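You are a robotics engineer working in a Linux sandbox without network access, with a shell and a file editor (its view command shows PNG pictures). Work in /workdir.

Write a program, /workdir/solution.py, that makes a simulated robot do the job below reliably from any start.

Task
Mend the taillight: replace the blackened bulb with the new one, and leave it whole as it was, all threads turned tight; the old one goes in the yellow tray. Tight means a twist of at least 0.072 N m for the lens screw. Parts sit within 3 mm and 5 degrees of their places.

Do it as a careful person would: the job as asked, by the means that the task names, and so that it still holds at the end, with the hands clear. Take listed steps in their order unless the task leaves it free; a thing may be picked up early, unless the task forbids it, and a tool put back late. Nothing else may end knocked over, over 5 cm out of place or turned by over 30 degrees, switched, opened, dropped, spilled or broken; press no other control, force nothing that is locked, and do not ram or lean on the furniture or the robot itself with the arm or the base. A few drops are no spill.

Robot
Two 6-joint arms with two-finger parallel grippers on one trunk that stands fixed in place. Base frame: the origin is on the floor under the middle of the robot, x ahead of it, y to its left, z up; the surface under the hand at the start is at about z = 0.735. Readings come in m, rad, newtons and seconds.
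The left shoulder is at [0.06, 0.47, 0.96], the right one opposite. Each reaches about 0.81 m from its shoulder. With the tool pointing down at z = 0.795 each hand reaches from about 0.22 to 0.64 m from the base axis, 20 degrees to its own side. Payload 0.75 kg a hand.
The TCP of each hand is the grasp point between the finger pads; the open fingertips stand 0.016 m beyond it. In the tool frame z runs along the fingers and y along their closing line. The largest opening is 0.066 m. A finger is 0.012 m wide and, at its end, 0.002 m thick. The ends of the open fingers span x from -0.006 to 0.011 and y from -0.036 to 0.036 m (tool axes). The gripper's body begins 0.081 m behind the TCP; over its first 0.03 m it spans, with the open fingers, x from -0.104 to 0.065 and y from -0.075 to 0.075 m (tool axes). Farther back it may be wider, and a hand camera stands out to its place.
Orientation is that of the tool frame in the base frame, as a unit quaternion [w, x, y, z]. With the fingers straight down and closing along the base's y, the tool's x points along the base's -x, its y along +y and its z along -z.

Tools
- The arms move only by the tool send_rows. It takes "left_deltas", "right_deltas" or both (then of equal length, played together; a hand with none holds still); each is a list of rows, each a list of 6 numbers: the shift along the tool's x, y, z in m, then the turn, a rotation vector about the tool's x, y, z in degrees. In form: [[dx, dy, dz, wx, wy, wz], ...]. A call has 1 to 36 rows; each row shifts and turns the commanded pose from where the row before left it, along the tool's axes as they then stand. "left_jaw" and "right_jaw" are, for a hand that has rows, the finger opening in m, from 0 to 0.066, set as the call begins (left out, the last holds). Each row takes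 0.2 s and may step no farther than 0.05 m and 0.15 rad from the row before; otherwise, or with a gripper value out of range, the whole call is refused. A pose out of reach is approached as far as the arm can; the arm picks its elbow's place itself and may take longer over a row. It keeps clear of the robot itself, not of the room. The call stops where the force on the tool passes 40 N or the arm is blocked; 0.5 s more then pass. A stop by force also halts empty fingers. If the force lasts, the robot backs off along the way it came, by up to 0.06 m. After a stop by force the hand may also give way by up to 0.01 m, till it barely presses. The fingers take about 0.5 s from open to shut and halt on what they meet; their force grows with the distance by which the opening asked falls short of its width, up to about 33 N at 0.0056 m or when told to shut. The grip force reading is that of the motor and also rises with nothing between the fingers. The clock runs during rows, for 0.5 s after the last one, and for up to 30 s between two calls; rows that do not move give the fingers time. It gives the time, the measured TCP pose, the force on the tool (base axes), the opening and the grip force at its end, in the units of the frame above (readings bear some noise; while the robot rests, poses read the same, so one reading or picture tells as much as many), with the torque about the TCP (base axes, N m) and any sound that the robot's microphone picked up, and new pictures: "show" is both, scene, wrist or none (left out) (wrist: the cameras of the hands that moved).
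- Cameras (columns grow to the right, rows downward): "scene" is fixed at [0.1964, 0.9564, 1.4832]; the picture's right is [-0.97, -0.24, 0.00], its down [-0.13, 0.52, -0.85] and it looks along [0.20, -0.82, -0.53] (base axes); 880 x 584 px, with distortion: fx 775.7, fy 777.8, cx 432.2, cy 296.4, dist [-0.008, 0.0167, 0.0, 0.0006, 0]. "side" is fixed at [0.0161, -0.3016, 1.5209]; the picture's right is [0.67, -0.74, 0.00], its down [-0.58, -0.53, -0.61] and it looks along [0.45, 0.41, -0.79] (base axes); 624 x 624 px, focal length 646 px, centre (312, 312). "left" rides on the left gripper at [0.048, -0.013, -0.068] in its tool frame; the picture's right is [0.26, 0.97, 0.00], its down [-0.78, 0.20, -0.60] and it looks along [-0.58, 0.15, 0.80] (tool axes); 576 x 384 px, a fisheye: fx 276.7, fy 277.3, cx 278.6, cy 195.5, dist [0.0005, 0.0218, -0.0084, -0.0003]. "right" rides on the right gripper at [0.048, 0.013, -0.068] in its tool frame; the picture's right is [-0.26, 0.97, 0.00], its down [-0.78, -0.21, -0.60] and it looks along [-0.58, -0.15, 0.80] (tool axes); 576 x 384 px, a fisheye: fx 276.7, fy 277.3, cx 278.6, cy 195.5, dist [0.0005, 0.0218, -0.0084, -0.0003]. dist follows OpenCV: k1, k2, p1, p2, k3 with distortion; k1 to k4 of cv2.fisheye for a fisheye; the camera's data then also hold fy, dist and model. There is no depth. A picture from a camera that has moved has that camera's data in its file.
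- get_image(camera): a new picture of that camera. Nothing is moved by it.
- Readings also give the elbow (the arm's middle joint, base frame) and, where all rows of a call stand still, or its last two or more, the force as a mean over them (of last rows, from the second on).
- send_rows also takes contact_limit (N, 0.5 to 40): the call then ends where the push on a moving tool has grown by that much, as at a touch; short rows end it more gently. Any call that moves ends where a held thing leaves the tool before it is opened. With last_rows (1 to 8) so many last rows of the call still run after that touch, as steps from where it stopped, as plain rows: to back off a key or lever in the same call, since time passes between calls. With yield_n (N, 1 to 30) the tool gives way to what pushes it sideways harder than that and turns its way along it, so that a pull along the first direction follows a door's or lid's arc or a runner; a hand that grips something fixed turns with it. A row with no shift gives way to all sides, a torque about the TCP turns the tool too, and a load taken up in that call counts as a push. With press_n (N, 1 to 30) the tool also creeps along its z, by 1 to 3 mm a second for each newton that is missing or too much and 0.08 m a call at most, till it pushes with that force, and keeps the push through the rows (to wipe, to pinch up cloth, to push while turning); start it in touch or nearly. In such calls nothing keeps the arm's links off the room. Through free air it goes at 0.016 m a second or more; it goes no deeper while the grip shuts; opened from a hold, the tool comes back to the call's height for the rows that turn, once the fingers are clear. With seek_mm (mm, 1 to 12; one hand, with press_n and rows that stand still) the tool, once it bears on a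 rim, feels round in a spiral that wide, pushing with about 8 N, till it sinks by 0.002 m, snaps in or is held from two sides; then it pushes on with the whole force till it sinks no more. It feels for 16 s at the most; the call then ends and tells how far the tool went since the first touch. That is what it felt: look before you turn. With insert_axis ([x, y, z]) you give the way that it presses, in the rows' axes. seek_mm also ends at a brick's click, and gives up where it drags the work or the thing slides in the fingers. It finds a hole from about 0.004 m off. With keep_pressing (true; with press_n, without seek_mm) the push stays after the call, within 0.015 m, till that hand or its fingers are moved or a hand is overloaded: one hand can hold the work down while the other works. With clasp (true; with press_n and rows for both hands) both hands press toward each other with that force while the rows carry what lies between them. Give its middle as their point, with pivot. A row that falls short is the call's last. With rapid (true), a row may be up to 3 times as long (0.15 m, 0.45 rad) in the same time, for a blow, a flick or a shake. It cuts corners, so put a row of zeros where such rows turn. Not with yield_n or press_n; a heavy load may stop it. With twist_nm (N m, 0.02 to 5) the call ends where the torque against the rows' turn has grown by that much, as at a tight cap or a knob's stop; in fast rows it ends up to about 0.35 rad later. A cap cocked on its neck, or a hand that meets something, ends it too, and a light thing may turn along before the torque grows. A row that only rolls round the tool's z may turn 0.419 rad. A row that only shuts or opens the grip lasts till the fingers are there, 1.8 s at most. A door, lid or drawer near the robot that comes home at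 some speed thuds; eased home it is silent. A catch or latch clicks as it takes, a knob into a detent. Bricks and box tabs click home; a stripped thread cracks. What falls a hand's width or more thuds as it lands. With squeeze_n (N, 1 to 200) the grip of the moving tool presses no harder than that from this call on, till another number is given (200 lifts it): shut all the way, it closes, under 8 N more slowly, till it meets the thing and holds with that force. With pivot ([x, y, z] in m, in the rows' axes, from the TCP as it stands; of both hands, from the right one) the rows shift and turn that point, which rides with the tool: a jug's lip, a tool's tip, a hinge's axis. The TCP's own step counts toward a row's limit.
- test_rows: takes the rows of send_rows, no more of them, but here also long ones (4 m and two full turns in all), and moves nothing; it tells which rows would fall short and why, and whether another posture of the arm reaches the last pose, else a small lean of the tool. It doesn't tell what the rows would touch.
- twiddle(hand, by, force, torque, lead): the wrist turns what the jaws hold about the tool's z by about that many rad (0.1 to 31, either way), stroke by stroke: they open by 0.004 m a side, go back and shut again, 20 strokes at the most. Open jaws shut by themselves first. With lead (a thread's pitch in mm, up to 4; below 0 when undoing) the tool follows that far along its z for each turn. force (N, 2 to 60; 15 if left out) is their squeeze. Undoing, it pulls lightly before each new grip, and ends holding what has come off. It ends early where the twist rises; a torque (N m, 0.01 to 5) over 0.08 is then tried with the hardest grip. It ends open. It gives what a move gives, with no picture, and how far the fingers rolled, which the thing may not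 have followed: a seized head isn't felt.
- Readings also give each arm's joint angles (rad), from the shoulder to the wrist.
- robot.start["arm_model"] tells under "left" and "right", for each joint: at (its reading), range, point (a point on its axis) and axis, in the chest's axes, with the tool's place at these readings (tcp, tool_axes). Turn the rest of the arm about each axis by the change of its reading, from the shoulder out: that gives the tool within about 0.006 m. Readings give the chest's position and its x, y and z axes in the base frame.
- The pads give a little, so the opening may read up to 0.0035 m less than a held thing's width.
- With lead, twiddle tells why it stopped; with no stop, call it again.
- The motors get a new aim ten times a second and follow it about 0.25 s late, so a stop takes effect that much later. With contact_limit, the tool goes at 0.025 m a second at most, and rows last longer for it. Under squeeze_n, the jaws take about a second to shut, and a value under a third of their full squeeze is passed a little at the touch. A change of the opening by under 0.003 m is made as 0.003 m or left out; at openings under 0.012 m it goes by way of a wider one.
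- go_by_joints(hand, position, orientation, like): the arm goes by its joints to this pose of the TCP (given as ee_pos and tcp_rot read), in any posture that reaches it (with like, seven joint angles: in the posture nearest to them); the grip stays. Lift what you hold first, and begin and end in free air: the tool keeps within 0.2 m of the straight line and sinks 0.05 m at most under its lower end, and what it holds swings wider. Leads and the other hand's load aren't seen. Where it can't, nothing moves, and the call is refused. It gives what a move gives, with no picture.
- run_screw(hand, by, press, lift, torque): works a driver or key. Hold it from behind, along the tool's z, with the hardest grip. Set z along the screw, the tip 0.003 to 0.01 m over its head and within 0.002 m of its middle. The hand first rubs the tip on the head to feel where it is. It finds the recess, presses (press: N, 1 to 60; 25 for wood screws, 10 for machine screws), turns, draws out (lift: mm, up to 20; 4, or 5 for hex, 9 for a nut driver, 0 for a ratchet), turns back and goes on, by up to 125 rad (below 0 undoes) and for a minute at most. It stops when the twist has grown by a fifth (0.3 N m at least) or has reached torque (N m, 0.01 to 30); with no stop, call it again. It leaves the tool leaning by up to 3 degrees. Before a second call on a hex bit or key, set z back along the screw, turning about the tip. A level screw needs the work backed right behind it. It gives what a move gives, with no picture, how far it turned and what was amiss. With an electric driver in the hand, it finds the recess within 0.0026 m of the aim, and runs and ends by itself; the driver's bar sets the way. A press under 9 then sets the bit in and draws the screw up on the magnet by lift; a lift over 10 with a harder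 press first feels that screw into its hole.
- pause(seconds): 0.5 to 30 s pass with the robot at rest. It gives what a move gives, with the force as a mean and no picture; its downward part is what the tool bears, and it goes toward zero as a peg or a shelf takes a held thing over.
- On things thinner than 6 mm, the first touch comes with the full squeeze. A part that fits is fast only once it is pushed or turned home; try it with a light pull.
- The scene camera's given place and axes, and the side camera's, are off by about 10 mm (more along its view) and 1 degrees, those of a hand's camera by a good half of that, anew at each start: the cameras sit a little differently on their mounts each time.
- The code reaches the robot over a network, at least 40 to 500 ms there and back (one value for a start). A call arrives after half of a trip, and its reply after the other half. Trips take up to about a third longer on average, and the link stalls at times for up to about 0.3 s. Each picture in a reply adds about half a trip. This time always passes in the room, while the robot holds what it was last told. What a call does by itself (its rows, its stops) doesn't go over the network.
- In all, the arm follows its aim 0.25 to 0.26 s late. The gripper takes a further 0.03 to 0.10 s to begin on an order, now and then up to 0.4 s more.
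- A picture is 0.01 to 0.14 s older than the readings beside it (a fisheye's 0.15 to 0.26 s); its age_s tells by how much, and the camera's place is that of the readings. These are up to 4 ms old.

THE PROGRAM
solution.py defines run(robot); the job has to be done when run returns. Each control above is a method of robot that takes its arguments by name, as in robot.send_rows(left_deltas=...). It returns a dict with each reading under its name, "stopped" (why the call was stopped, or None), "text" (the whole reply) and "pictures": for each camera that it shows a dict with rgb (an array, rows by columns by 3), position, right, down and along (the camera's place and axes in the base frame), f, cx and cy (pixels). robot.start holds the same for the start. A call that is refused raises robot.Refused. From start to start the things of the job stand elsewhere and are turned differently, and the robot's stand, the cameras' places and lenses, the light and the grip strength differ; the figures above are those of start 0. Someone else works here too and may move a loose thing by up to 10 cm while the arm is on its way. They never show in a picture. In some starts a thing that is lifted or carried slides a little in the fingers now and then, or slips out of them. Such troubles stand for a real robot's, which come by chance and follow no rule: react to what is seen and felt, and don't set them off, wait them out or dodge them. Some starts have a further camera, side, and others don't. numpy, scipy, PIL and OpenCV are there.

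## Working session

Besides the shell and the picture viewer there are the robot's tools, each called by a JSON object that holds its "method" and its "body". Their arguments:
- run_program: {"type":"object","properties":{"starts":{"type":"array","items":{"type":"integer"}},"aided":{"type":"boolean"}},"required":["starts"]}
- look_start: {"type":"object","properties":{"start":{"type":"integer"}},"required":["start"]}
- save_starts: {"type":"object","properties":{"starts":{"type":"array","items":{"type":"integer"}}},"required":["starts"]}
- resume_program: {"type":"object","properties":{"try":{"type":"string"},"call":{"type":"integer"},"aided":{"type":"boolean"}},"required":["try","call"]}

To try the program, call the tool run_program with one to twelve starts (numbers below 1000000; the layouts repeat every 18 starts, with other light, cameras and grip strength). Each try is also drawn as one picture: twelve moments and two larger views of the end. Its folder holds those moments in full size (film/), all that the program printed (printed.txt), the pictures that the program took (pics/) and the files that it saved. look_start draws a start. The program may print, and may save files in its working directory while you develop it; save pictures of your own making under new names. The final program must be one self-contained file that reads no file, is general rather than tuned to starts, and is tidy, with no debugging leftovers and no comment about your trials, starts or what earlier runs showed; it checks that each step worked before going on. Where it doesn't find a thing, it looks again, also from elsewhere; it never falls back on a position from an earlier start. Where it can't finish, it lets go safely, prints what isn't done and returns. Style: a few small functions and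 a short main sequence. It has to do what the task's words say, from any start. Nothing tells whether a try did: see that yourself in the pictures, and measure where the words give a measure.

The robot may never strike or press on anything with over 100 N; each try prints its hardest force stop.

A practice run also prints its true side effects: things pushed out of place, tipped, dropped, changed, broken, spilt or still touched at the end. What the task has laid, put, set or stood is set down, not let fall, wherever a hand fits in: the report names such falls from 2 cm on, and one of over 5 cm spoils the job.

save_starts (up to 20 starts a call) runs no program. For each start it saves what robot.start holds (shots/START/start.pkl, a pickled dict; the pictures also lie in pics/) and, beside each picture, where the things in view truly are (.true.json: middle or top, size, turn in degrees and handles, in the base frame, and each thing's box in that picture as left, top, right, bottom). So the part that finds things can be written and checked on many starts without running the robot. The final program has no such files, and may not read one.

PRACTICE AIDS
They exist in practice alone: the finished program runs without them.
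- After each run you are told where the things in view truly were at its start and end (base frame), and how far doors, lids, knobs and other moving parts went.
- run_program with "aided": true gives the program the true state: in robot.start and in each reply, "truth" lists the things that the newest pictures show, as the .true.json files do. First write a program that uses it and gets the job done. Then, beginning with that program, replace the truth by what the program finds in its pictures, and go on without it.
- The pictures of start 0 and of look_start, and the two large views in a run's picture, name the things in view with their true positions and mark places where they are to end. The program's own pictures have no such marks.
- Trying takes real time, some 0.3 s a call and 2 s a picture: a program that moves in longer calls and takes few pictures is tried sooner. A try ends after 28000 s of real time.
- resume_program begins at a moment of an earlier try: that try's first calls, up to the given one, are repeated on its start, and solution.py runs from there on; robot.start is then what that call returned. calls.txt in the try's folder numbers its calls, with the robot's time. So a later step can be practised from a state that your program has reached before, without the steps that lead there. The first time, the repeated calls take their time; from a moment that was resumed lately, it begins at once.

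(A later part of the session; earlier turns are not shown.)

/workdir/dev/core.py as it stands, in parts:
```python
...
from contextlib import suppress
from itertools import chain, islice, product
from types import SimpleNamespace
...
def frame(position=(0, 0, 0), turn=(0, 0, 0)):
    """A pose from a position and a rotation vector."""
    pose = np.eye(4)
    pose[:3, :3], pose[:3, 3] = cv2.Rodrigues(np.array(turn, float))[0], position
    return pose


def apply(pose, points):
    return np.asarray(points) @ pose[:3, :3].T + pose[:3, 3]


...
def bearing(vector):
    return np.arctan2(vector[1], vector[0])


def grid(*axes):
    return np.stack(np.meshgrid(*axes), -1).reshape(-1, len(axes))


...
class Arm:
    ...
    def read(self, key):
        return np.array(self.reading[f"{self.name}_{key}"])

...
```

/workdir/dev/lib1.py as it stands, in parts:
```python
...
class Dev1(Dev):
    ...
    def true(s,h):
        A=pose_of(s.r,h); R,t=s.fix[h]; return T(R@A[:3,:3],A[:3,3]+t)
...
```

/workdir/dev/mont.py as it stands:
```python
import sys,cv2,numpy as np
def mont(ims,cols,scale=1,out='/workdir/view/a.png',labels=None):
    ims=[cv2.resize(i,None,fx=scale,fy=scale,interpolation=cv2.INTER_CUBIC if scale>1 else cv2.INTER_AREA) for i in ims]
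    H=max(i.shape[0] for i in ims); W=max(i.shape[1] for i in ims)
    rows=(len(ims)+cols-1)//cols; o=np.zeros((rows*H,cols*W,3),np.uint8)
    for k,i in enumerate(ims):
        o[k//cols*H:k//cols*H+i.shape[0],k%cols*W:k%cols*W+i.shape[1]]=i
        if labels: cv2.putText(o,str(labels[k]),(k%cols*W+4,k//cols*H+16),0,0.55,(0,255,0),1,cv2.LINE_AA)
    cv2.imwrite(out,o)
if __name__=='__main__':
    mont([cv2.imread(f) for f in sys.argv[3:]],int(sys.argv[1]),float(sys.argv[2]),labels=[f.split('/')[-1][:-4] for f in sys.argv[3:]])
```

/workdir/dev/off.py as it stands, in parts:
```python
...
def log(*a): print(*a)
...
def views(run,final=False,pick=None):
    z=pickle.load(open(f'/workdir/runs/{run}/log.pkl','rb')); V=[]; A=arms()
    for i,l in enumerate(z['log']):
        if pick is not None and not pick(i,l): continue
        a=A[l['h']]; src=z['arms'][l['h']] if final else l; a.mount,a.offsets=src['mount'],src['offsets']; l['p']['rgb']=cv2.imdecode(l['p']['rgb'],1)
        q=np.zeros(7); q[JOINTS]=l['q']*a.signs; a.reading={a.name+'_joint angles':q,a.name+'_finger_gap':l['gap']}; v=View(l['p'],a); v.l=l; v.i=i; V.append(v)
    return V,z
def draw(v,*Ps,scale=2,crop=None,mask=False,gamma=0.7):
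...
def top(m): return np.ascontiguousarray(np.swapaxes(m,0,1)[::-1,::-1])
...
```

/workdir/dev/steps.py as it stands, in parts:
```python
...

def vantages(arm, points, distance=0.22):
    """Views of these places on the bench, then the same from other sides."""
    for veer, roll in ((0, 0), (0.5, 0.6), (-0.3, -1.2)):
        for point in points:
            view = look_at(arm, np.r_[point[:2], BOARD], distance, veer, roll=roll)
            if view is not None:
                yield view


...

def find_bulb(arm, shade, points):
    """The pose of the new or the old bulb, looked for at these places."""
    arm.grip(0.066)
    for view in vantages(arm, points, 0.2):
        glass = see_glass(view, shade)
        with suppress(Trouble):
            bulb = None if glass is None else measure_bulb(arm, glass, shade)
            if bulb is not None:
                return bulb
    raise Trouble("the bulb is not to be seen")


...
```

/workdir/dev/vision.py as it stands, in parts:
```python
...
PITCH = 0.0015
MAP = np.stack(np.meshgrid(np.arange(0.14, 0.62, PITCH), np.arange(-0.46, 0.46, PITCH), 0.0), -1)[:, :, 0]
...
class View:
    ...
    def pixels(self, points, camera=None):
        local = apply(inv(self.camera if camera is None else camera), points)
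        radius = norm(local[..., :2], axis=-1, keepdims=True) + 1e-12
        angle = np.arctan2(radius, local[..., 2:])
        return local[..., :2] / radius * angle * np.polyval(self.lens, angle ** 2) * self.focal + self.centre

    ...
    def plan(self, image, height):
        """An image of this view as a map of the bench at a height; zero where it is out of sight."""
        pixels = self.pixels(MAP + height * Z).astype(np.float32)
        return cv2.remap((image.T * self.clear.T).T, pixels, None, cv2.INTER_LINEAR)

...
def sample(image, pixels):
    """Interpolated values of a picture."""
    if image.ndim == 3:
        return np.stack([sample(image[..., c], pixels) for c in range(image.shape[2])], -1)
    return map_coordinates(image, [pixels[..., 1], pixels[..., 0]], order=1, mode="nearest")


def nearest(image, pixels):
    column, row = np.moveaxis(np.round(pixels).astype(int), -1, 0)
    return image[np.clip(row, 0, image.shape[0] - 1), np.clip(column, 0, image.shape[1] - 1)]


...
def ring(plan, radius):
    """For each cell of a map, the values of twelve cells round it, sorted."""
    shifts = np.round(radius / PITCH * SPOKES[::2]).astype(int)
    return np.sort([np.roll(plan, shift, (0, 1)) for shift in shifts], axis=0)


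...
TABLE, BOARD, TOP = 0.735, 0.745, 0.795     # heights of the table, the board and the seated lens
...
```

```bash
cd /workdir/runs; for s in 9 14 16 17; do echo "--- $s"; awk '/== tighten_screw/{p=1} p' 058_start$s/printed.txt | grep -E "<|^head" | cut -c1-330; done; cat ../dev/grip.txt | head -30
```

```text
--- 9
head [-0.0568  0.4752  4.0063] 0.1814 [0.6161 0.5688 0.508 ] (0.792, 151)
...........t<60,77>t<40,117>t<30,77>t<50,117>S139:<-60,0>head [-0.4192  0.526   0.2458] 0.1872 [0.6323 0.5969 0.5275] (0.787, 129)
.<180,128>125 .<150,128>124 t<70,158>121 .<70,108>119 .<100,128>118 S5:<-110,0>118 .<170,328>115 .<70,208>114 S17:<-90,0>113 head [-1.9647  3.1043 -0.4566] 0.2594 [0.6191 0.5773 0.5204] (0.787, 113)
.<100,158>112 .<50,68>111 S4:<-120,0>111 .<20,228>110 .<20,208>109 S26:<-90,0>109 .<0,108>108 .<70,228>107 S25:<-70,0>106 == carry 1286.6
head [ 0.3068 -2.3763  4.1356] 0.2068 [0.565  0.5547 0.5241] (0.792, 46)
............t<80,65>t<40,85>t<70,65>t<80,85>S73:<-20,0>head [-1.6904  1.3701 -0.1095] 0.5931 [0.6242 0.5965 0.5222] (0.787, 15)
.<70,107>14 .<90,177>13 S17:<-120,0>12 .<-10,197>12 .<0,177>7 S33:<-60,0>6 .<10,157>5 .<50,177>4 S36:<-50,0>4 head [-1.281   2.0337  0.2829] 0.364 [0.6096 0.5907 0.5356] (0.787, 4)
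.<180,129>3 .<150,179>1 S2:<-70,0>1 .<120,249>0 .<40,209>-1 S47:<-20,0>-2 .<60,229>-3 .<60,199>-5 S55:<-90,0>-6 == carry 1678.2
head [ 0.1694 -2.605  -0.1794] 0.1434 [0.649  0.5977 0.5071] (0.787, 108)
.<90,78>107 .<110,148>106 S12:<-90,0>106 .<60,188>105 .<80,238>105 t<10,218>103 == carry 1830.4
--- 14
head [-0.7429  0.278   4.7778] 0.2807 [0.5261 0.6103 0.3979] (0.792, -14)
............t<60,106>t<80,156>S83:<-50,0>head [-3.581   0.8653  0.8176] 0.382 [0.6199 0.6964 0.3879] (0.787, -18)
.<110,175>-22 .<110,135>-25 S36:<-40,0>-27 .<110,295>-31 .<110,245>-34 S3:<-50,0>-34 .<90,195>-37 .<10,85>-40 S3:<-40,0>-40 head [-1.1454  1.3718  0.355 ] 0.1565 [0.5745 0.6435 0.4098] (0.787, -40)
.<70,137>-43 .<150,197>-45 S56:<-40,0>-48 .<120,257>-49 .<80,177>-51 S16:<0,0>-52 .<60,157>-53 .<110,177>-54 t<70,157>-56 == carry 1379.1
head [ 0.207  -0.1001  5.1273] 0.2968 [0.5156 0.6149 0.4091] (0.792, 179)
.............t<90,111>S55:<-30,0>head [-1.0028  0.0188 -0.1803] 0.2956 [0.582  0.6671 0.4215] (0.787, 144)
.<120,197>143 .<150,197>141 t<150,177>138 .<160,157>137 .<170,177>136 t<140,197>134 .<160,177>132 .<170,157>131 t<140,127>130 head [-1.8393  0.8823  0.5556] 0.5524 [0.5902 0.6703 0.4196] (0.787, 130)
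.<140,176>129 .<100,156>128 S6:<-40,0>128 .<70,176>127 .<160,246>126 S25:<0,0>126 .<90,176>125 .<30,136>124 t<120,156>123 == carry 1789.4
head [-0.1295  0.4638  0.033 ] 0.4647 [0.5649 0.6613 0.4088] (0.787, -55)
.<100,157>-57 .<130,137>-58 S20:<-20,0>-58 .<30,137>-59 .<110,177>-60 S23:<-10,0>-60 == carry 1951.4
--- 16
head [-2.131   0.5171  3.7255] 0.1769 [0.7436 0.7105 0.4019] (0.792, -1)
.........t<40,91>t<80,101>t<10,21>t<30,101>t<60,121>S79:<-110,0>head [-0.5306  0.3983 -1.2315] 0.6399 [0.7361 0.7147 0.4297] (0.787, -14)
.<20,123>-26 .<70,103>-28 t<90,123>-31 .<60,103>-33 .<90,53>-34 t<150,153>-37 .<70,103>-38 .<90,133>-39 t<100,193>-42 head [ 0.7226 -0.0097 -1.2597] 0.4073 [0.7119 0.6786 0.4707] (0.787, -42)
.<90,133>-44 .<130,123>-45 t<100,103>-47 .<80,123>-48 .<90,123>-49 t<50,63>-51 .<90,103>-52 .<90,133>-52 t<60,83>-54 head [-1.133   0.4503 -1.0777] 0.3573 [0.7667 0.7269 0.4303] (0.787, -54)
.<80,163>-55 .<140,143>-55 S15:<-60,0>-55 .<150,243>-56 .<150,243>-57 S24:<-90,0>-57 .<70,193>-58 .<140,163>-59 S24:<-30,0>-59 == carry 1871.5
head [ 0.3978 -0.4513  3.6965] 0.3883 [0.6985 0.7005 0.4508] (0.792, -55)
..........t<-20,59>t<10,39>t<90,79>t<-10,79>t<20,109>S46:<-80,0>head [-1.6956  1.7364 -0.7752] 0.1243 [0.7026 0.739  0.4168] (0.787, -90)
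.<100,79>-91 .<110,149>-93 S25:<-100,0>-90 .<50,229>-90 .<130,319>-92 S2:<-70,0>-92 .<160,219>-94 .<80,129>-95 t<140,249>-97 head [ 0.3081  0.4688 -1.0527] 0.3789 [0.6807 0.7144 0.4295] (0.787, -97)
.<50,143>-99 .<190,143>-100 S16:<-10,0>-100 .<120,193>-101 .<120,243>-103 S7:<-50,0>-103 .<70,143>-104 .<140,163>-105 !<-20,43>-105 head [-1.3696  0.4897 -0.5337] 0.2284 [0.7055 0.7423 0.4159] (0.787, -105)
.<130,93>-144 .<70,93>177 S12:<10,0>175 .<70,73>174 .<120,163>170 S5:<-40,0>169 .<80,123>164 .<120,73>159 t<-40,53>159 == carry 2413.9
head [-1.5266 -0.2931 -1.4074] 0.3781 [0.7184 0.7378 0.4132] (0.787, -58)
.<150,128>-59 .<80,88>-60 S31:<-150,0>-60 .<150,278>-61 .<100,228>-62 S6:<-90,0>-62 == carry 2585.8
--- 17
head [-2.5978  3.8003 10.5445] 0.5408 [0.4101 0.5182 0.2336] (0.799, -78)
.............t<70,140>t<30,70>S116:<-40,0>head [-2.8344 -0.6245 -1.2232] 0.0939 [0.5969 0.7065 0.3454] (0.787, 159)
.<60,90>150 .<60,110>146 S7:<-70,0>146 .<90,230>141 .<40,180>138 S5:<-130,0>138 .<60,330>134 .<150,300>130 t<120,260>125 head [-1.1888  1.459  -0.8781] 0.4198 [0.5881 0.6968 0.3696] (0.787, 125)
.<70,125>124 .<130,125>121 S22:<-160,0>121 .<110,295>119 .<160,335>118 t<50,215>117 .<130,285>115 .<70,285>114 t<50,175>112 head [-0.6633  0.4854 -0.1154] 0.3712 [0.5697 0.7018 0.3837] (0.787, 112)
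.<70,155>111 .<60,105>110 t<140,85>108 .<110,105>107 .<90,115>106 S7:<-140,0>106 == carry 1355.9
head [-0.3584 -0.1717  3.8334] 0.2423 [0.5135 0.6579 0.3891] (0.792, -36)
..........t<30,75>t<90,75>t<70,95>t<20,95>S107:<-60,0>head [-1.865   0.032  -0.9683] 0.1268 [0.5953 0.719  0.3439] (0.787, -67)
.<100,179>-69 .<120,129>-71 S13:<-140,0>-71 .<50,229>-72 .<90,249>-79 S12:<-150,0>-79 .<100,349>-80 .<140,279>-82 S16:<-60,0>-83 head [ 0.1227  2.1806 -0.352 ] 0.2403 [0.5873 0.6867 0.3744] (0.787, -83)
.<90,109>-84 .<70,199>-85 S2:<-70,0>-85 .<80,249>-87 .<60,319>-88 S53:<-20,0>-90 .<180,269>-92 .<200,269>-93 S12:<-80,0>-94 == carry 1729.2
head [ 0.0234 -0.0919 -1.0216] 0.2525 [0.5513 0.6969 0.4036] (0.787, 107)
.<140,139>106 .<130,119>105 S3:<-90,0>105 .<160,289>104 .<110,269>103 S35:<-110,0>102 == carry 1883.3
[24.625 24.6  ]
[25.65  23.925]
[23.35 24.95]
[25.7   25.675]
[24.6   23.675]
[23.075 25.425]
[24.2   23.425]
[25.825 24.6  ]
```

```bash
cd /workdir; python3 - <<'E'
import json,glob
for s in range(18):
    seen=None
    for f in glob.glob(f'shots/{s}/pics/*.true.json'):
        d=json.load(open(f)); d=d if isinstance(d,list) else d.get('things',d)
        for t in d:
            if 'screwdriver' in t['name']: seen=t
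    print(s,{k:v for k,v in (seen or {}).items() if k not in('name','box')})
E
```

```text
0 {'centre': [0.29, -0.166, 0.76], 'size': [0.204, 0.034, 0.031], 'yaw': -90.0, 'tilt': 0, 'foot_top_z': [0.745, 0.776], 'handles': [[0.29, -0.11, 0.76]]}
1 {'centre': [0.272, -0.118, 0.76], 'size': [0.204, 0.034, 0.031], 'yaw': -90.0, 'tilt': 0, 'foot_top_z': [0.745, 0.776], 'handles': [[0.273, -0.061, 0.76]]}
2 {'centre': [0.245, -0.12, 0.76], 'size': [0.204, 0.034, 0.031], 'yaw': -90.0, 'tilt': 0, 'foot_top_z': [0.745, 0.776], 'handles': [[0.245, -0.064, 0.76]]}
3 {'centre': [0.284, -0.284, 0.76], 'size': [0.204, 0.034, 0.031], 'yaw': -91.0, 'tilt': 0, 'foot_top_z': [0.745, 0.776], 'handles': [[0.285, -0.228, 0.76]]}
4 {'centre': [0.263, -0.21, 0.76], 'size': [0.204, 0.034, 0.031], 'yaw': -90.0, 'tilt': 0, 'foot_top_z': [0.745, 0.776], 'handles': [[0.263, -0.153, 0.76]]}
5 {'centre': [0.313, -0.253, 0.76], 'size': [0.204, 0.034, 0.031], 'yaw': -84.0, 'tilt': 0, 'foot_top_z': [0.745, 0.776], 'handles': [[0.307, -0.197, 0.76]]}
6 {'centre': [0.26, -0.208, 0.76], 'size': [0.204, 0.034, 0.031], 'yaw': -85.0, 'tilt': 0, 'foot_top_z': [0.745, 0.776], 'handles': [[0.254, -0.151, 0.76]]}
7 {'centre': [0.298, -0.214, 0.76], 'size': [0.204, 0.034, 0.031], 'yaw': -86.0, 'tilt': 0, 'foot_top_z': [0.745, 0.776], 'handles': [[0.295, -0.158, 0.76]]}
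8 {'centre': [0.301, -0.207, 0.76], 'size': [0.204, 0.034, 0.031], 'yaw': -86.0, 'tilt': 0, 'foot_top_z': [0.745, 0.776], 'handles': [[0.298, -0.15, 0.76]]}
9 {'centre': [0.237, -0.226, 0.76], 'size': [0.204, 0.034, 0.031], 'yaw': -90.0, 'tilt': 0, 'foot_top_z': [0.745, 0.776], 'handles': [[0.238, -0.169, 0.76]]}
10 {'centre': [0.238, -0.142, 0.76], 'size': [0.204, 0.034, 0.031], 'yaw': -88.0, 'tilt': 0, 'foot_top_z': [0.745, 0.776], 'handles': [[0.236, -0.085, 0.76]]}
11 {'centre': [0.224, -0.181, 0.76], 'size': [0.204, 0.034, 0.031], 'yaw': -93.0, 'tilt': 0, 'foot_top_z': [0.745, 0.776], 'handles': [[0.227, -0.125, 0.76]]}
12 {'centre': [0.294, -0.255, 0.76], 'size': [0.204, 0.034, 0.031], 'yaw': -89.0, 'tilt': 0, 'foot_top_z': [0.745, 0.776], 'handles': [[0.293, -0.198, 0.76]]}
13 {'centre': [0.36, -0.168, 0.76], 'size': [0.204, 0.034, 0.031], 'yaw': -84.0, 'tilt': 0, 'foot_top_z': [0.745, 0.776], 'handles': [[0.354, -0.112, 0.76]]}
14 {'centre': [0.298, -0.122, 0.76], 'size': [0.204, 0.034, 0.031], 'yaw': -89.0, 'tilt': 0, 'foot_top_z': [0.745, 0.776], 'handles': [[0.297, -0.066, 0.76]]}
15 {'centre': [0.236, -0.13, 0.76], 'size': [0.204, 0.034, 0.031], 'yaw': -96.0, 'tilt': 0, 'foot_top_z': [0.745, 0.776], 'handles': [[0.241, -0.074, 0.76]]}
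16 {'centre': [0.3, -0.237, 0.76], 'size': [0.204, 0.034, 0.031], 'yaw': -86.0, 'tilt': 0, 'foot_top_z': [0.745, 0.776], 'handles': [[0.295, -0.181, 0.76]]}
17 {'centre': [0.338, -0.265, 0.76], 'size': [0.204, 0.034, 0.031], 'yaw': -90.0, 'tilt': 0, 'foot_top_z': [0.745, 0.776], 'handles': [[0.339, -0.208, 0.76]]}
```

```bash
cd /workdir/dev; cat > u2.py <<'E'
from off import *
ims=[]
for run in('062_start130','062_start131','062_start122'):
    V,z=views(run,pick=lambda i,l:l['h']=='right' and 'survey' in l['tag'] and 'get_ready' in l['tag'])
    ims+=[draw(v,scale=1,gamma=0.9) for v in V[:2]]
cv2.imwrite('../view/a.png',np.vstack([np.hstack(ims[i:i+2]) for i in (0,2,4)]))
E
python3 u2.py
```

```text
(no output)
```

View /workdir/view/a.png

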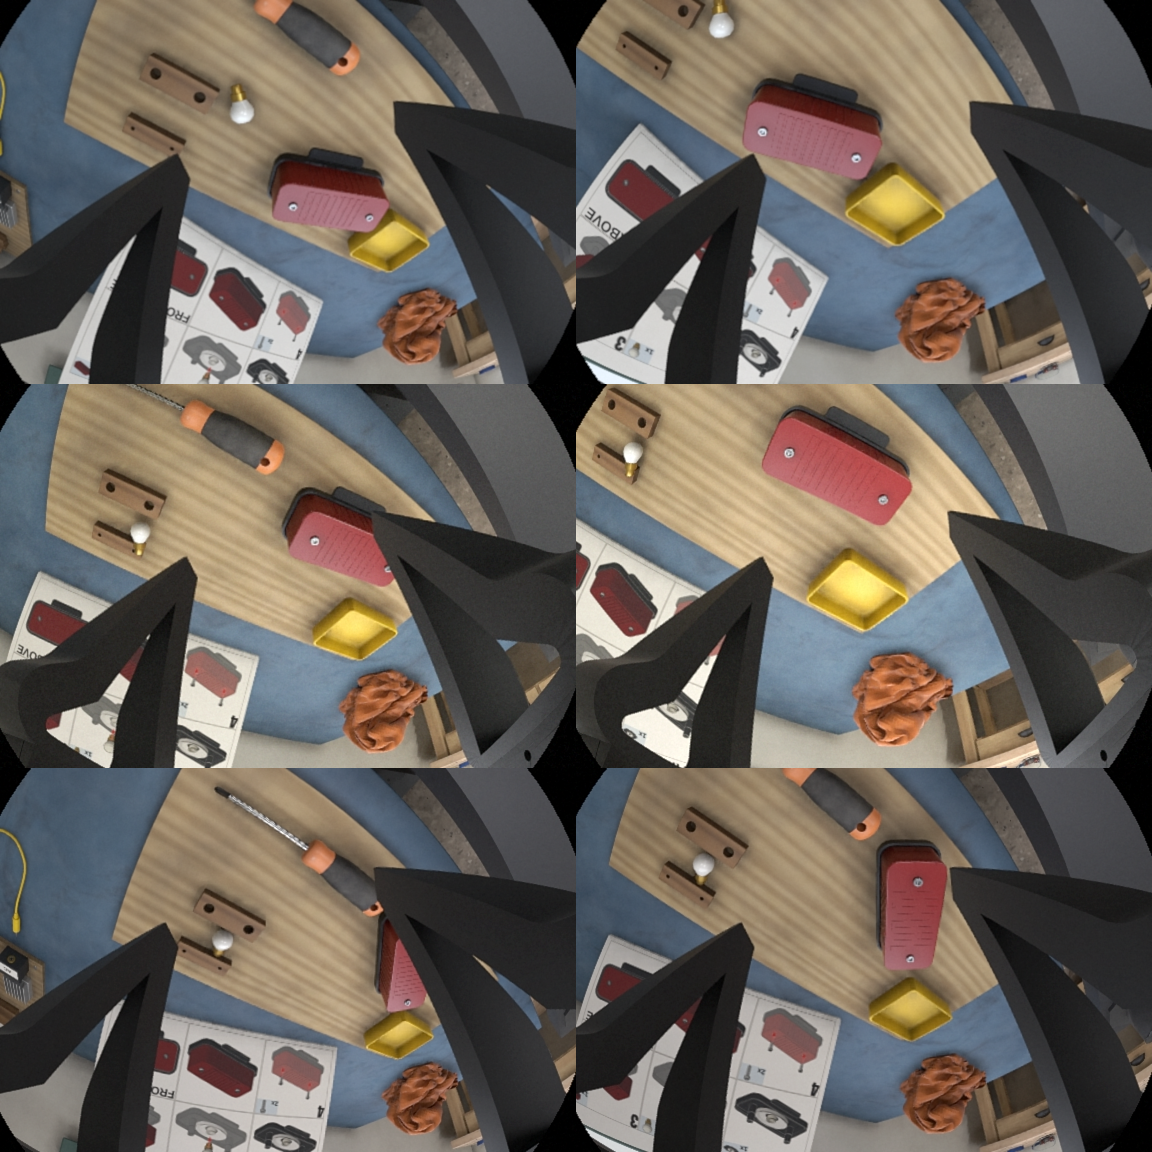

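```bash
cd /workdir/dev; cp vision.py vision_v9.py; cp core.py core_v9.py; cat > u2.py <<'E'
from off import *
ims=[]
for s in (122,124,125,126,128,130,131,133):
    V,z=views(f'062_start{s}',pick=lambda i,l:l['h']=='right' and ('survey' in l['tag'] and 'get_ready' in l['tag'] or 'find_bulb' in l['tag'] and 'vantages' in l['tag']))
    v=V[-1]
    m=v.plan(v.rgb,0.764)[40:330,20:200]; L=np.log(m+8)
    o=(L[...,0]-L[...,1]); 
    ims.append(np.vstack([cv2.resize(np.uint8(top(m)[:,:,::-1]),None,fx=1.3,fy=1.3),cv2.resize(np.uint8(np.clip(top(o)*300,0,255))[...,None].repeat(3,2),None,fx=1.3,fy=1.3)]))
cv2.imwrite('../view/a.png',np.vstack([np.hstack(ims[i:i+4]) for i in (0,4)]))
E
python3 u2.py
```

```text
(no output)
```

View /workdir/view/a.png

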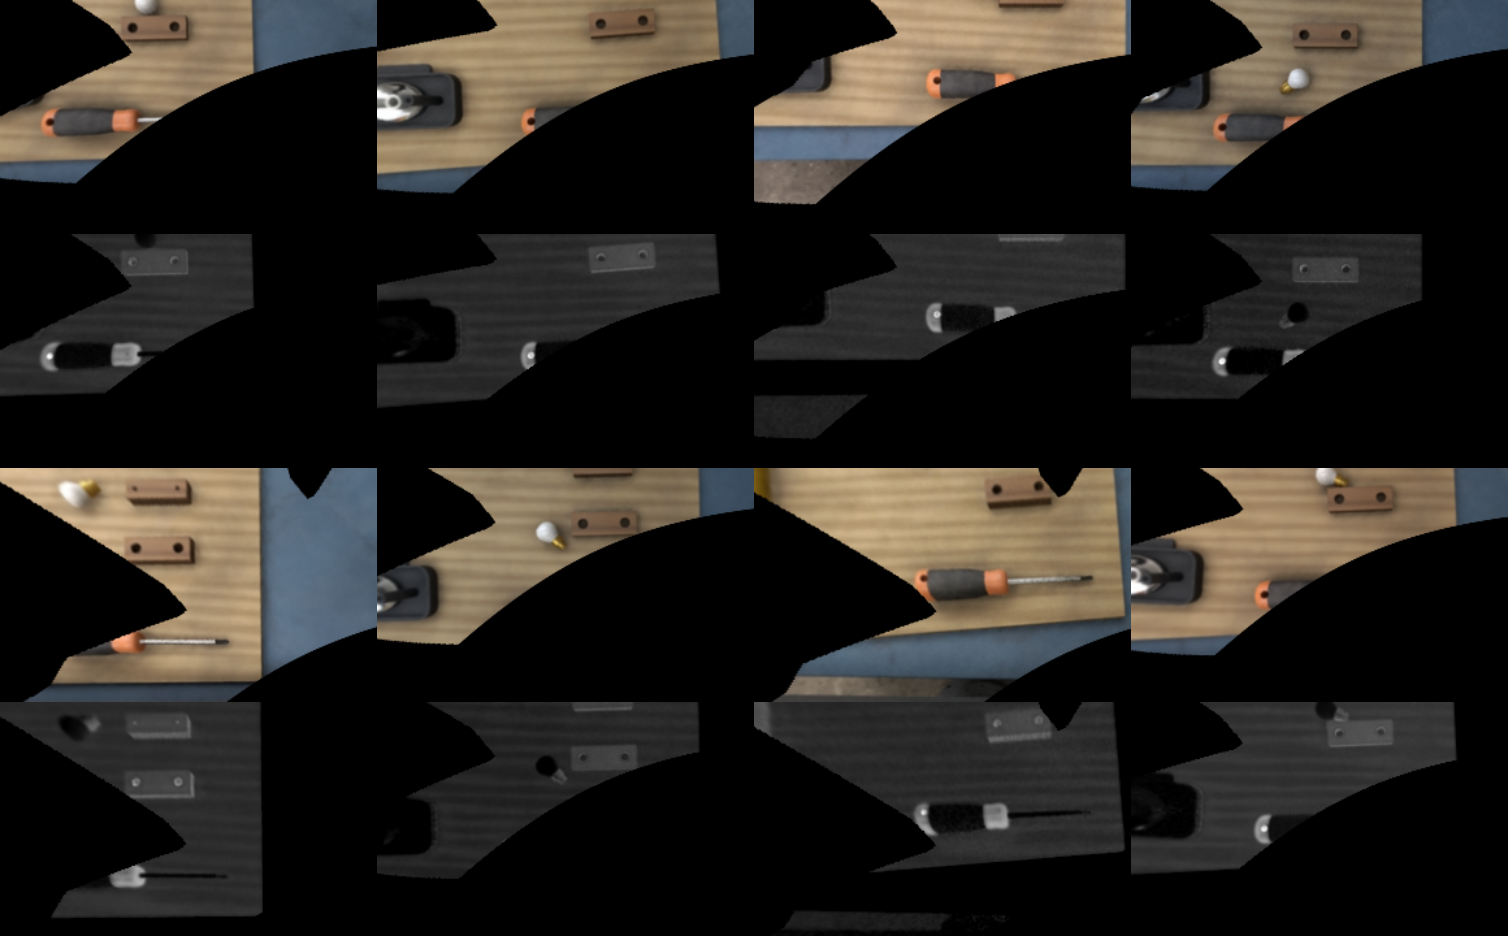

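```bash
cd /workdir/dev; sed -i 's/from itertools import chain, islice, product/from itertools import chain, islice, permutations, product/' core.py; cat >> vision.py <<'E'


# The screwdriver's frame has its origin in the middle of the handle's dark grip and x towards the point.
LYING, POINT = BOARD + 0.015, 0.158     # height of its axis on the board, and how far its point is


def see_driver(view):
    """The pose of the lying screwdriver, from the two orange ends of its handle; or None."""
    orange = view.plan(np.log(view.rgb + 8) @ (X - Y), LYING + 0.004)
    labels, count = label(binary_opening(orange > 0.45, iterations=2))
    for cap, collar in permutations([MAP[labels == k] for k in range(1, count + 1)], 2):
        span = collar.mean(0) - cap.mean(0)
        middle = cap.mean(0) + 0.44 * span
        if 90 < len(cap) < len(collar) - 60 < 600 and abs(norm(span) - 0.085) < 0.009 \
                and nearest(orange, (middle - MAP[0, 0])[:2] / PITCH) < 0.15:
            return frame(middle + LYING * Z, bearing(span) * Z)
E
cat > u3.py <<'E'
from off import *
from plan import things as TH
for s in (122,124,125,126,127,128,129,130,131,132,133,134):
    V,z=views(f'062_start{s}',final=True,pick=lambda i,l:l['h']=='right' and ('survey' in l['tag'] and 'get_ready' in l['tag'] or 'find_bulb' in l['tag']))
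    t=TH(s%18)['orange cross screwdriver']; out=[]
    for v in V:
        d=see_driver(v)
        if d is not None: out.append((*((d[:2,3]-t['handles'][0][:2])*1e3).round(0).tolist(),round(np.degrees(bearing(d[:,0]))-t['yaw'])))
    print(s,len(V),out)
E
python3 u3.py
```

```text
122 12 []
124 8 []
125 8 []
126 8 []
127 8 []
128 20 [(16.0, -2.0, -1)]
129 12 [(-13.0, -2.0, -1)]
130 8 []
131 12 []
132 12 []
133 8 []
134 8 []
```

```bash
cd /workdir/dev; cat > u4.py <<'E'
from off import *
for s in (122,125,126,131):
    V,z=views(f'062_start{s}',final=True,pick=lambda i,l:l['h']=='right' and ('survey' in l['tag'] and 'get_ready' in l['tag'] or 'find_bulb' in l['tag']))
    for view in V:
        orange = view.plan(np.log(view.rgb + 8) @ (X - Y), LYING + 0.004)
        labels, count = label(binary_opening(orange > 0.45, iterations=2))
        b=[(int((labels==k).sum()),*(MAP[labels==k].mean(0)[:2]*1e3).round(0).tolist()) for k in range(1,count+1)]
        print(s,[x for x in b if x[0]<1500 and x[1]<400 and x[2]<50])
E
python3 u4.py
```

```text
122 [(102, 292.0, -114.0)]
122 [(29, 286.0, -30.0), (21, 302.0, -32.0), (13, 296.0, -25.0)]
122 [(67, 293.0, -117.0), (13, 307.0, -119.0), (13, 290.0, -103.0)]
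122 [(26, 287.0, -31.0), (18, 303.0, -32.0), (13, 296.0, -25.0)]
122 [(75, 301.0, -121.0), (24, 298.0, -21.0)]
122 [(23, 311.0, -29.0), (32, 284.0, -19.0)]
122 []
122 [(114, 315.0, -109.0)]
122 [(75, 300.0, -121.0), (24, 298.0, -23.0)]
122 [(18, 310.0, -29.0), (33, 284.0, -18.0)]
122 []
122 [(116, 315.0, -109.0)]
125 [(108, 333.0, -255.0), (36, 344.0, -251.0), (24, 351.0, -177.0), (55, 332.0, -174.0)]
125 [(27, 351.0, -183.0), (52, 340.0, -169.0)]
125 [(130, 336.0, -254.0), (21, 350.0, -178.0), (52, 331.0, -174.0)]
125 [(39, 352.0, -182.0), (136, 336.0, -173.0)]
125 [(21, 347.0, -177.0)]
125 []
125 []
125 [(84, 353.0, -250.0), (33, 331.0, -179.0), (80, 355.0, -176.0)]
126 [(13, 283.0, -163.0), (21, 297.0, -73.0)]
126 [(18, 297.0, -79.0)]
126 [(13, 283.0, -163.0), (18, 295.0, -73.0)]
126 [(18, 297.0, -79.0), (13, 281.0, -73.0)]
126 [(24, 292.0, -71.0)]
126 [(27, 289.0, -67.0)]
126 [(24, 294.0, -71.0)]
126 []
131 [(61, 302.0, -245.0), (38, 294.0, -165.0), (21, 311.0, -166.0)]
131 []
131 [(64, 302.0, -244.0), (41, 294.0, -164.0), (18, 310.0, -166.0)]
131 []
131 [(18, 307.0, -165.0)]
131 []
131 []
131 [(158, 324.0, -242.0), (67, 320.0, -164.0), (23, 293.0, -166.0)]
131 [(115, 300.0, -248.0), (26, 293.0, -165.0), (18, 312.0, -161.0)]
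131 []
131 []
131 [(30, 291.0, -175.0), (189, 317.0, -163.0)]
```

```bash
cd /workdir/dev; sed -i 's/islice, permutations, product/islice, product/' core.py; python3 - <<'E'
s=open('vision.py').read()
s=s[:s.index('def see_driver(view):')]+'''def see_driver(view):
    """The pose of the lying screwdriver, from the orange cap and collar of its handle and the dark grip; or None."""
    orange = gaussian_filter(view.plan(np.log(view.rgb + 8) @ (X - Y), LYING + 0.004), 0.7)
    collars = MAP[orange - ring(orange, 0.022)[-3] > 0.06]
    parts = [grid([-0.089, -0.081], [-0.008, 0, 0.008], [0]), grid([-0.011, 0, 0.011], [-0.011, 0, 0.011], [0]),
             grid([-0.073, -0.047, -0.019], [-0.009, 0, 0.009], [0]), grid([-0.085, 0], [-0.019, 0.019], [0])]
    best = 0.15, None
    for yaw in np.arange(0, 6.28, 0.03) if len(collars) else []:
        cells = [(collars[:, None] + apply(frame(turn=yaw * Z), part) - MAP[0, 0]) / PITCH for part in parts]
        cap, collar, grip, ground = (sample(orange, part).mean(1) for part in cells)
        scores = np.minimum(cap, collar) + 0.2 * (cap + collar) - 0.7 * (np.abs(grip) + np.abs(ground)) - 0.15
        if scores.max() > best[0]:
            best = scores.max(), frame(collars[scores.argmax()] + LYING * Z, yaw * Z) @ frame(-COLLAR * X)
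    log("driver", best[0])
    return best[1]
'''
s=s.replace("LYING, POINT = BOARD + 0.015, 0.158     # height of its axis on the board, and how far its point is","LYING, COLLAR, POINT = BOARD + 0.015, 0.047, 0.158     # its height on the board; how far the collar and the point are")
open('vision.py','w').write(s)
E
cat > u3.py <<'E'
from off import *
import off,time
from plan import things as TH
SC=[]; off.log=lambda *a: SC.append(a[1])
for s in (122,124,125,126,127,128,129,130,131,132,133,134):
    V,z=views(f'062_start{s}',final=True,pick=lambda i,l:l['h']=='right' and ('survey' in l['tag'] and 'get_ready' in l['tag'] or 'find_bulb' in l['tag']))
    t=TH(s%18)['orange cross screwdriver']; out=[]; t0=time.time()
    for v in V[:8]:
        d=see_driver(v)
        if d is not None: out.append((*((d[:2,3]-t['handles'][0][:2])*1e3).round(0).astype(int).tolist(),round(np.degrees(bearing(d[:,0]))-t['yaw']),round(float(SC[-1]),2)))
    print(s,round((time.time()-t0)/8,2),out)
E
python3 u3.py
```

```text
122 0.49 [(9, 3, -11, 0.2), (3, -3, 178, 0.23), (2, 5, 1, 0.27), (55, 392, 185, 0.19)]
124 0.33 [(4, 2, -1, 0.25), (29, 217, 172, 0.19), (15, 77, 165, 0.28), (29, 214, 172, 0.22)]
125 0.39 [(1, -6, 179, 0.21), (159, 145, 229, 0.37), (1, -5, 179, 0.2), (136, 128, 12, 0.38), (9, -6, 186, 0.19), (-15, 316, 181, 0.15), (-1, -6, 191, 0.17)]
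126 0.45 [(2, 1, -2, 0.29), (143, 80, -19, 0.25), (2, 1, -2, 0.29), (196, 60, 160, 0.29), (-1, 595, 0, 0.23)]
127 0.43 [(1, 6, 5, 0.24), (122, 128, 15, 0.29), (5, 8, -2, 0.26), (122, 125, 15, 0.25), (2, 6, 2, 0.22), (1, 9, 5, 0.2), (5, 6, 7, 0.16)]
128 0.5 [(-3, 2, 0, 0.28), (-3, -1, 0, 0.28), (108, 323, 24, 0.22)]
129 0.57 [(124, 119, -1, 0.24), (124, 105, 180, 0.19), (122, 118, 1, 0.26), (125, 125, 1, 0.18), (197, 539, -4, 0.22), (207, 611, 163, 0.15)]
130 0.45 [(109, 125, 26, 0.29), (118, 111, 202, 0.2), (107, 127, 24, 0.29), (116, 113, 202, 0.18), (355, 94, -5, 0.22), (2, -4, 185, 0.21)]
131 0.37 [(0, -3, -3, 0.22), (2, 171, 6, 0.27), (0, -2, -3, 0.22), (2, 163, 182, 0.25), (3, -1, 6, 0.21)]
132 0.4 [(6, -1, -2, 0.23), (398, 35, -50, 0.24), (6, -1, -2, 0.22), (402, 42, -58, 0.2)]
133 0.38 [(-2, 1, -2, 0.26), (117, 50, 184, 0.24), (-2, 1, -2, 0.26), (117, 50, 181, 0.24), (6, 0, -6, 0.22)]
134 0.36 [(94, 114, 15, 0.31), (100, 97, 196, 0.19), (92, 116, 15, 0.36), (98, 97, 194, 0.23)]
```

```bash
cd /workdir/dev; cat > u4.py <<'E'
from off import *
from plan import things as TH
np.set_printoptions(precision=2)
for s in (122,125,126,128,131,133):
    V,z=views(f'062_start{s}',final=True,pick=lambda i,l:l['h']=='right' and ('survey' in l['tag'] and 'get_ready' in l['tag']))
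    v=V[0]; t=TH(s%18)['orange cross screwdriver']; d=frame(t['handles'][0],np.radians(t['yaw'])*Z)
    xs=np.arange(-0.06,0.08,0.005); c=np.log(sample(v.rgb,v.pixels(apply(d,grid(xs,[0],[0.012]))))+8)
    print(s,'R/G',(100*c@(X-Y)).astype(int)); print('    red',(100*c@[1,-2,1]).astype(int)); print('    R  ',(100*(c[:,0]-5)).astype(int))
    l=TH(s%18)['red tail lens']['centre']; c=np.log(sample(v.rgb,v.pixels(np.array([[*l[:2],0.795]])))+8); print('    lens',c@(X-Y),c@[1,-2,1],c[:,0]-5)
E
python3 u4.py
```

```text
122 R/G [ 3  4  4 26 40 39 22  2  1  2  2  2  0  0  2  1  3  2  2 37 42 42 42 47 31  0  1  1  2]
    red [ 0  0  0  9 12 13 12  3  0  2  2  2  1  0  6  3  3  2  1 16 13 13 14 11 12  0  0  0  0]
    R   [-115 -112 -110  -93   11   28  -16  -43  -44  -47  -54  -59  -62  -57  -66  -64  -63  -65  -62   20   41   44   37   21  -14   20   34   35   29]
    lens [0.64] [0.69] [0.06]
125 R/G [14 14 15 16 48 44 44 19  5  3  3  3  2  4  4  2  6  5  5 37 47 45 46 46 15 14 16 16 17]
    red [-6 -7 -5 -4  3  9 10  8  6  2  2  1  2  5  4  4  5  5  5 12 10 10  9 11 -2 -3 -3 -4 -5]
    R   [ 28  22  20  15  53  53  53 -16 -35 -35 -44 -51 -54 -50 -54 -63 -59 -62 -61  15  47  50  47  32 -12  -7  -4 -12  -1]
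    lens [0.51] [0.55] [0.3]
126 R/G [11 11 12 14 41 40 30  0  0  0  0  0  0 -2  0  0  0  0  0 31 41 40 39 44 12  0  0  0  2]
    red [-6 -5 -5 -3  6 11 11  1  2  2  3  2  5  1  4  5  2  4  1 15 13 14 13 11  8  0  2  1 -1]
    R   [  4   1  -1  -2  36  36  17 -54 -53 -57 -62 -69 -70 -69 -75 -75 -74 -77 -74  -7  30  34  32  17   8  16   7  15   1]
    lens [0.4] [0.5] [0.05]
128 R/G [14 13 14 15 35 68 74  6  3  2  3  3  3  3  3  2  3  4  4 18 40 39 38 41 50 21 12 13 13]
    red [-8 -8 -8 -8  1 12 15  4  2  1  2  3  2  3  3  2  2  2  3  9 10 11 12 10  9  3 -5 -5 -5]
    R   [ 26  23  23  21  51 -25 -69 -35 -31 -31 -39 -40 -36 -37 -40 -44 -41 -44 -49 -39  54  56  54  44   7 -35 -22 -12  -8]
    lens [0.41] [0.44] [0.34]
131 R/G [15 15 15 15 41 42 41 25  3  2  2  2  3  1  1  1  0  2  3 26 43 40 39 44 19 15 16 16 16]
    red [-10 -10 -10  -9  -1   2   4   6  -1  -1  -3  -1   0  -1  -2   0  -4   0  -2   8   3   8   8   4  -6 -12 -12 -11 -12]
    R   [  6   6   3   0  37  50  47   0 -36 -37 -42 -49 -54 -52 -53 -69 -60 -62 -60 -35  42  47  43  30 -19 -14 -11 -11 -13]
    lens [0.71] [0.73] [0.16]
133 R/G [16 17 17 22 48 47 49  6  5  5  5  4  5  5  5  5  6  6  5 43 46 43 42 50 19 18 18 18 18]
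    red [-6 -6 -5 -1  7 15 17  4  4  2  5  3  2  3  5  5  4  3  3 13 12 14 14 12 -4 -5 -6 -7 -7]
    R   [ 12   9   4   5  47  18 -42 -49 -49 -49 -56 -61 -59 -56 -62 -69 -62 -67 -72  23  40  42  34  17 -30 -27 -22 -19 -18]
    lens [0.45] [0.48] [0.1]
```

```bash
cd /workdir/dev; python3 - <<'E'
s=open('vision.py').read()
s=s[:s.index('def see_driver(view):')]+'''def see_driver(view):
    """The pose of the lying screwdriver, from the orange cap and collar of its handle and the grey between; or None."""
    red, green, blue = np.log(view.rgb + 8).transpose(2, 0, 1)
    orange = gaussian_filter(view.plan(np.minimum(red - green, green - blue + 0.15), LYING + 0.004), 0.7)
    collars = MAP[orange - ring(orange, 0.022)[-3] > 0.12]
    parts = [grid([-0.089, -0.081], [-0.008, 0, 0.008], [0]), grid([-0.011, 0, 0.011], [-0.011, 0, 0.011], [0]),
             grid([-0.073, -0.047, -0.019], [-0.009, 0, 0.009], [0]),
             np.vstack([grid([-0.085, 0], [-0.019, 0.019], [0]), [[-0.099, 0, 0], [0.019, 0, 0], [0.04, 0, 0]]])]
    best = 0.3, None
    for yaw in np.arange(0, 6.28, 0.03) if len(collars) else []:
        cells = [(collars[:, None] + apply(frame(turn=yaw * Z), part) - MAP[0, 0]) / PITCH for part in parts]
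        cap, collar, grip, ground = (np.abs(sample(orange, part)).mean(1) for part in cells)
        scores = cap + collar + np.minimum(cap, collar) - 2 * grip - ground - 0.3
        if scores.max() > best[0]:
            best = scores.max(), frame(collars[scores.argmax()] + LYING * Z, yaw * Z) @ frame(-COLLAR * X)
    log("driver", best[0])
    return best[1]
'''
open('vision.py','w').write(s)
E
python3 u3.py
```

```text
122 0.32 [(9, 3, -10, 0.51), (6, 0, 9, 0.37), (3, -3, 178, 0.57), (2, 5, 1, 0.68)]
124 0.21 [(4, 2, -1, 0.71), (4, 0, -1, 0.7), (18, 2, -4, 0.39)]
125 0.19 [(2, -3, -2, 0.65), (2, -3, -2, 0.63), (9, -6, 186, 0.42), (4, -5, 193, 0.52)]
126 0.22 [(2, 1, -2, 0.74), (2, 1, -2, 0.75), (5, 4, 8, 0.31), (2, -2, 185, 0.4)]
127 0.24 [(-1, 6, 3, 0.57), (6, 0, 179, 0.52), (5, 6, -2, 0.64), (5, 3, 0, 0.57), (2, 5, 2, 0.56), (5, 6, 2, 0.54), (4, 5, 0, 0.43)]
128 0.27 [(-3, 2, 0, 0.73), (-3, 0, 0, 0.73)]
129 0.2 []
130 0.17 [(5, 2, 181, 0.54), (9, 1, 190, 0.37), (1, -4, 185, 0.62)]
131 0.18 [(0, -3, -3, 0.66), (0, -3, -3, 0.65), (2, -2, 2, 0.66)]
132 0.21 [(6, -1, -2, 0.64), (8, -1, -2, 0.62)]
133 0.25 [(0, 1, -4, 0.72), (0, 0, -4, 0.73), (6, 0, -6, 0.61)]
134 0.19 [(-2, 2, -4, 0.67), (-2, 2, -4, 0.69)]
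```

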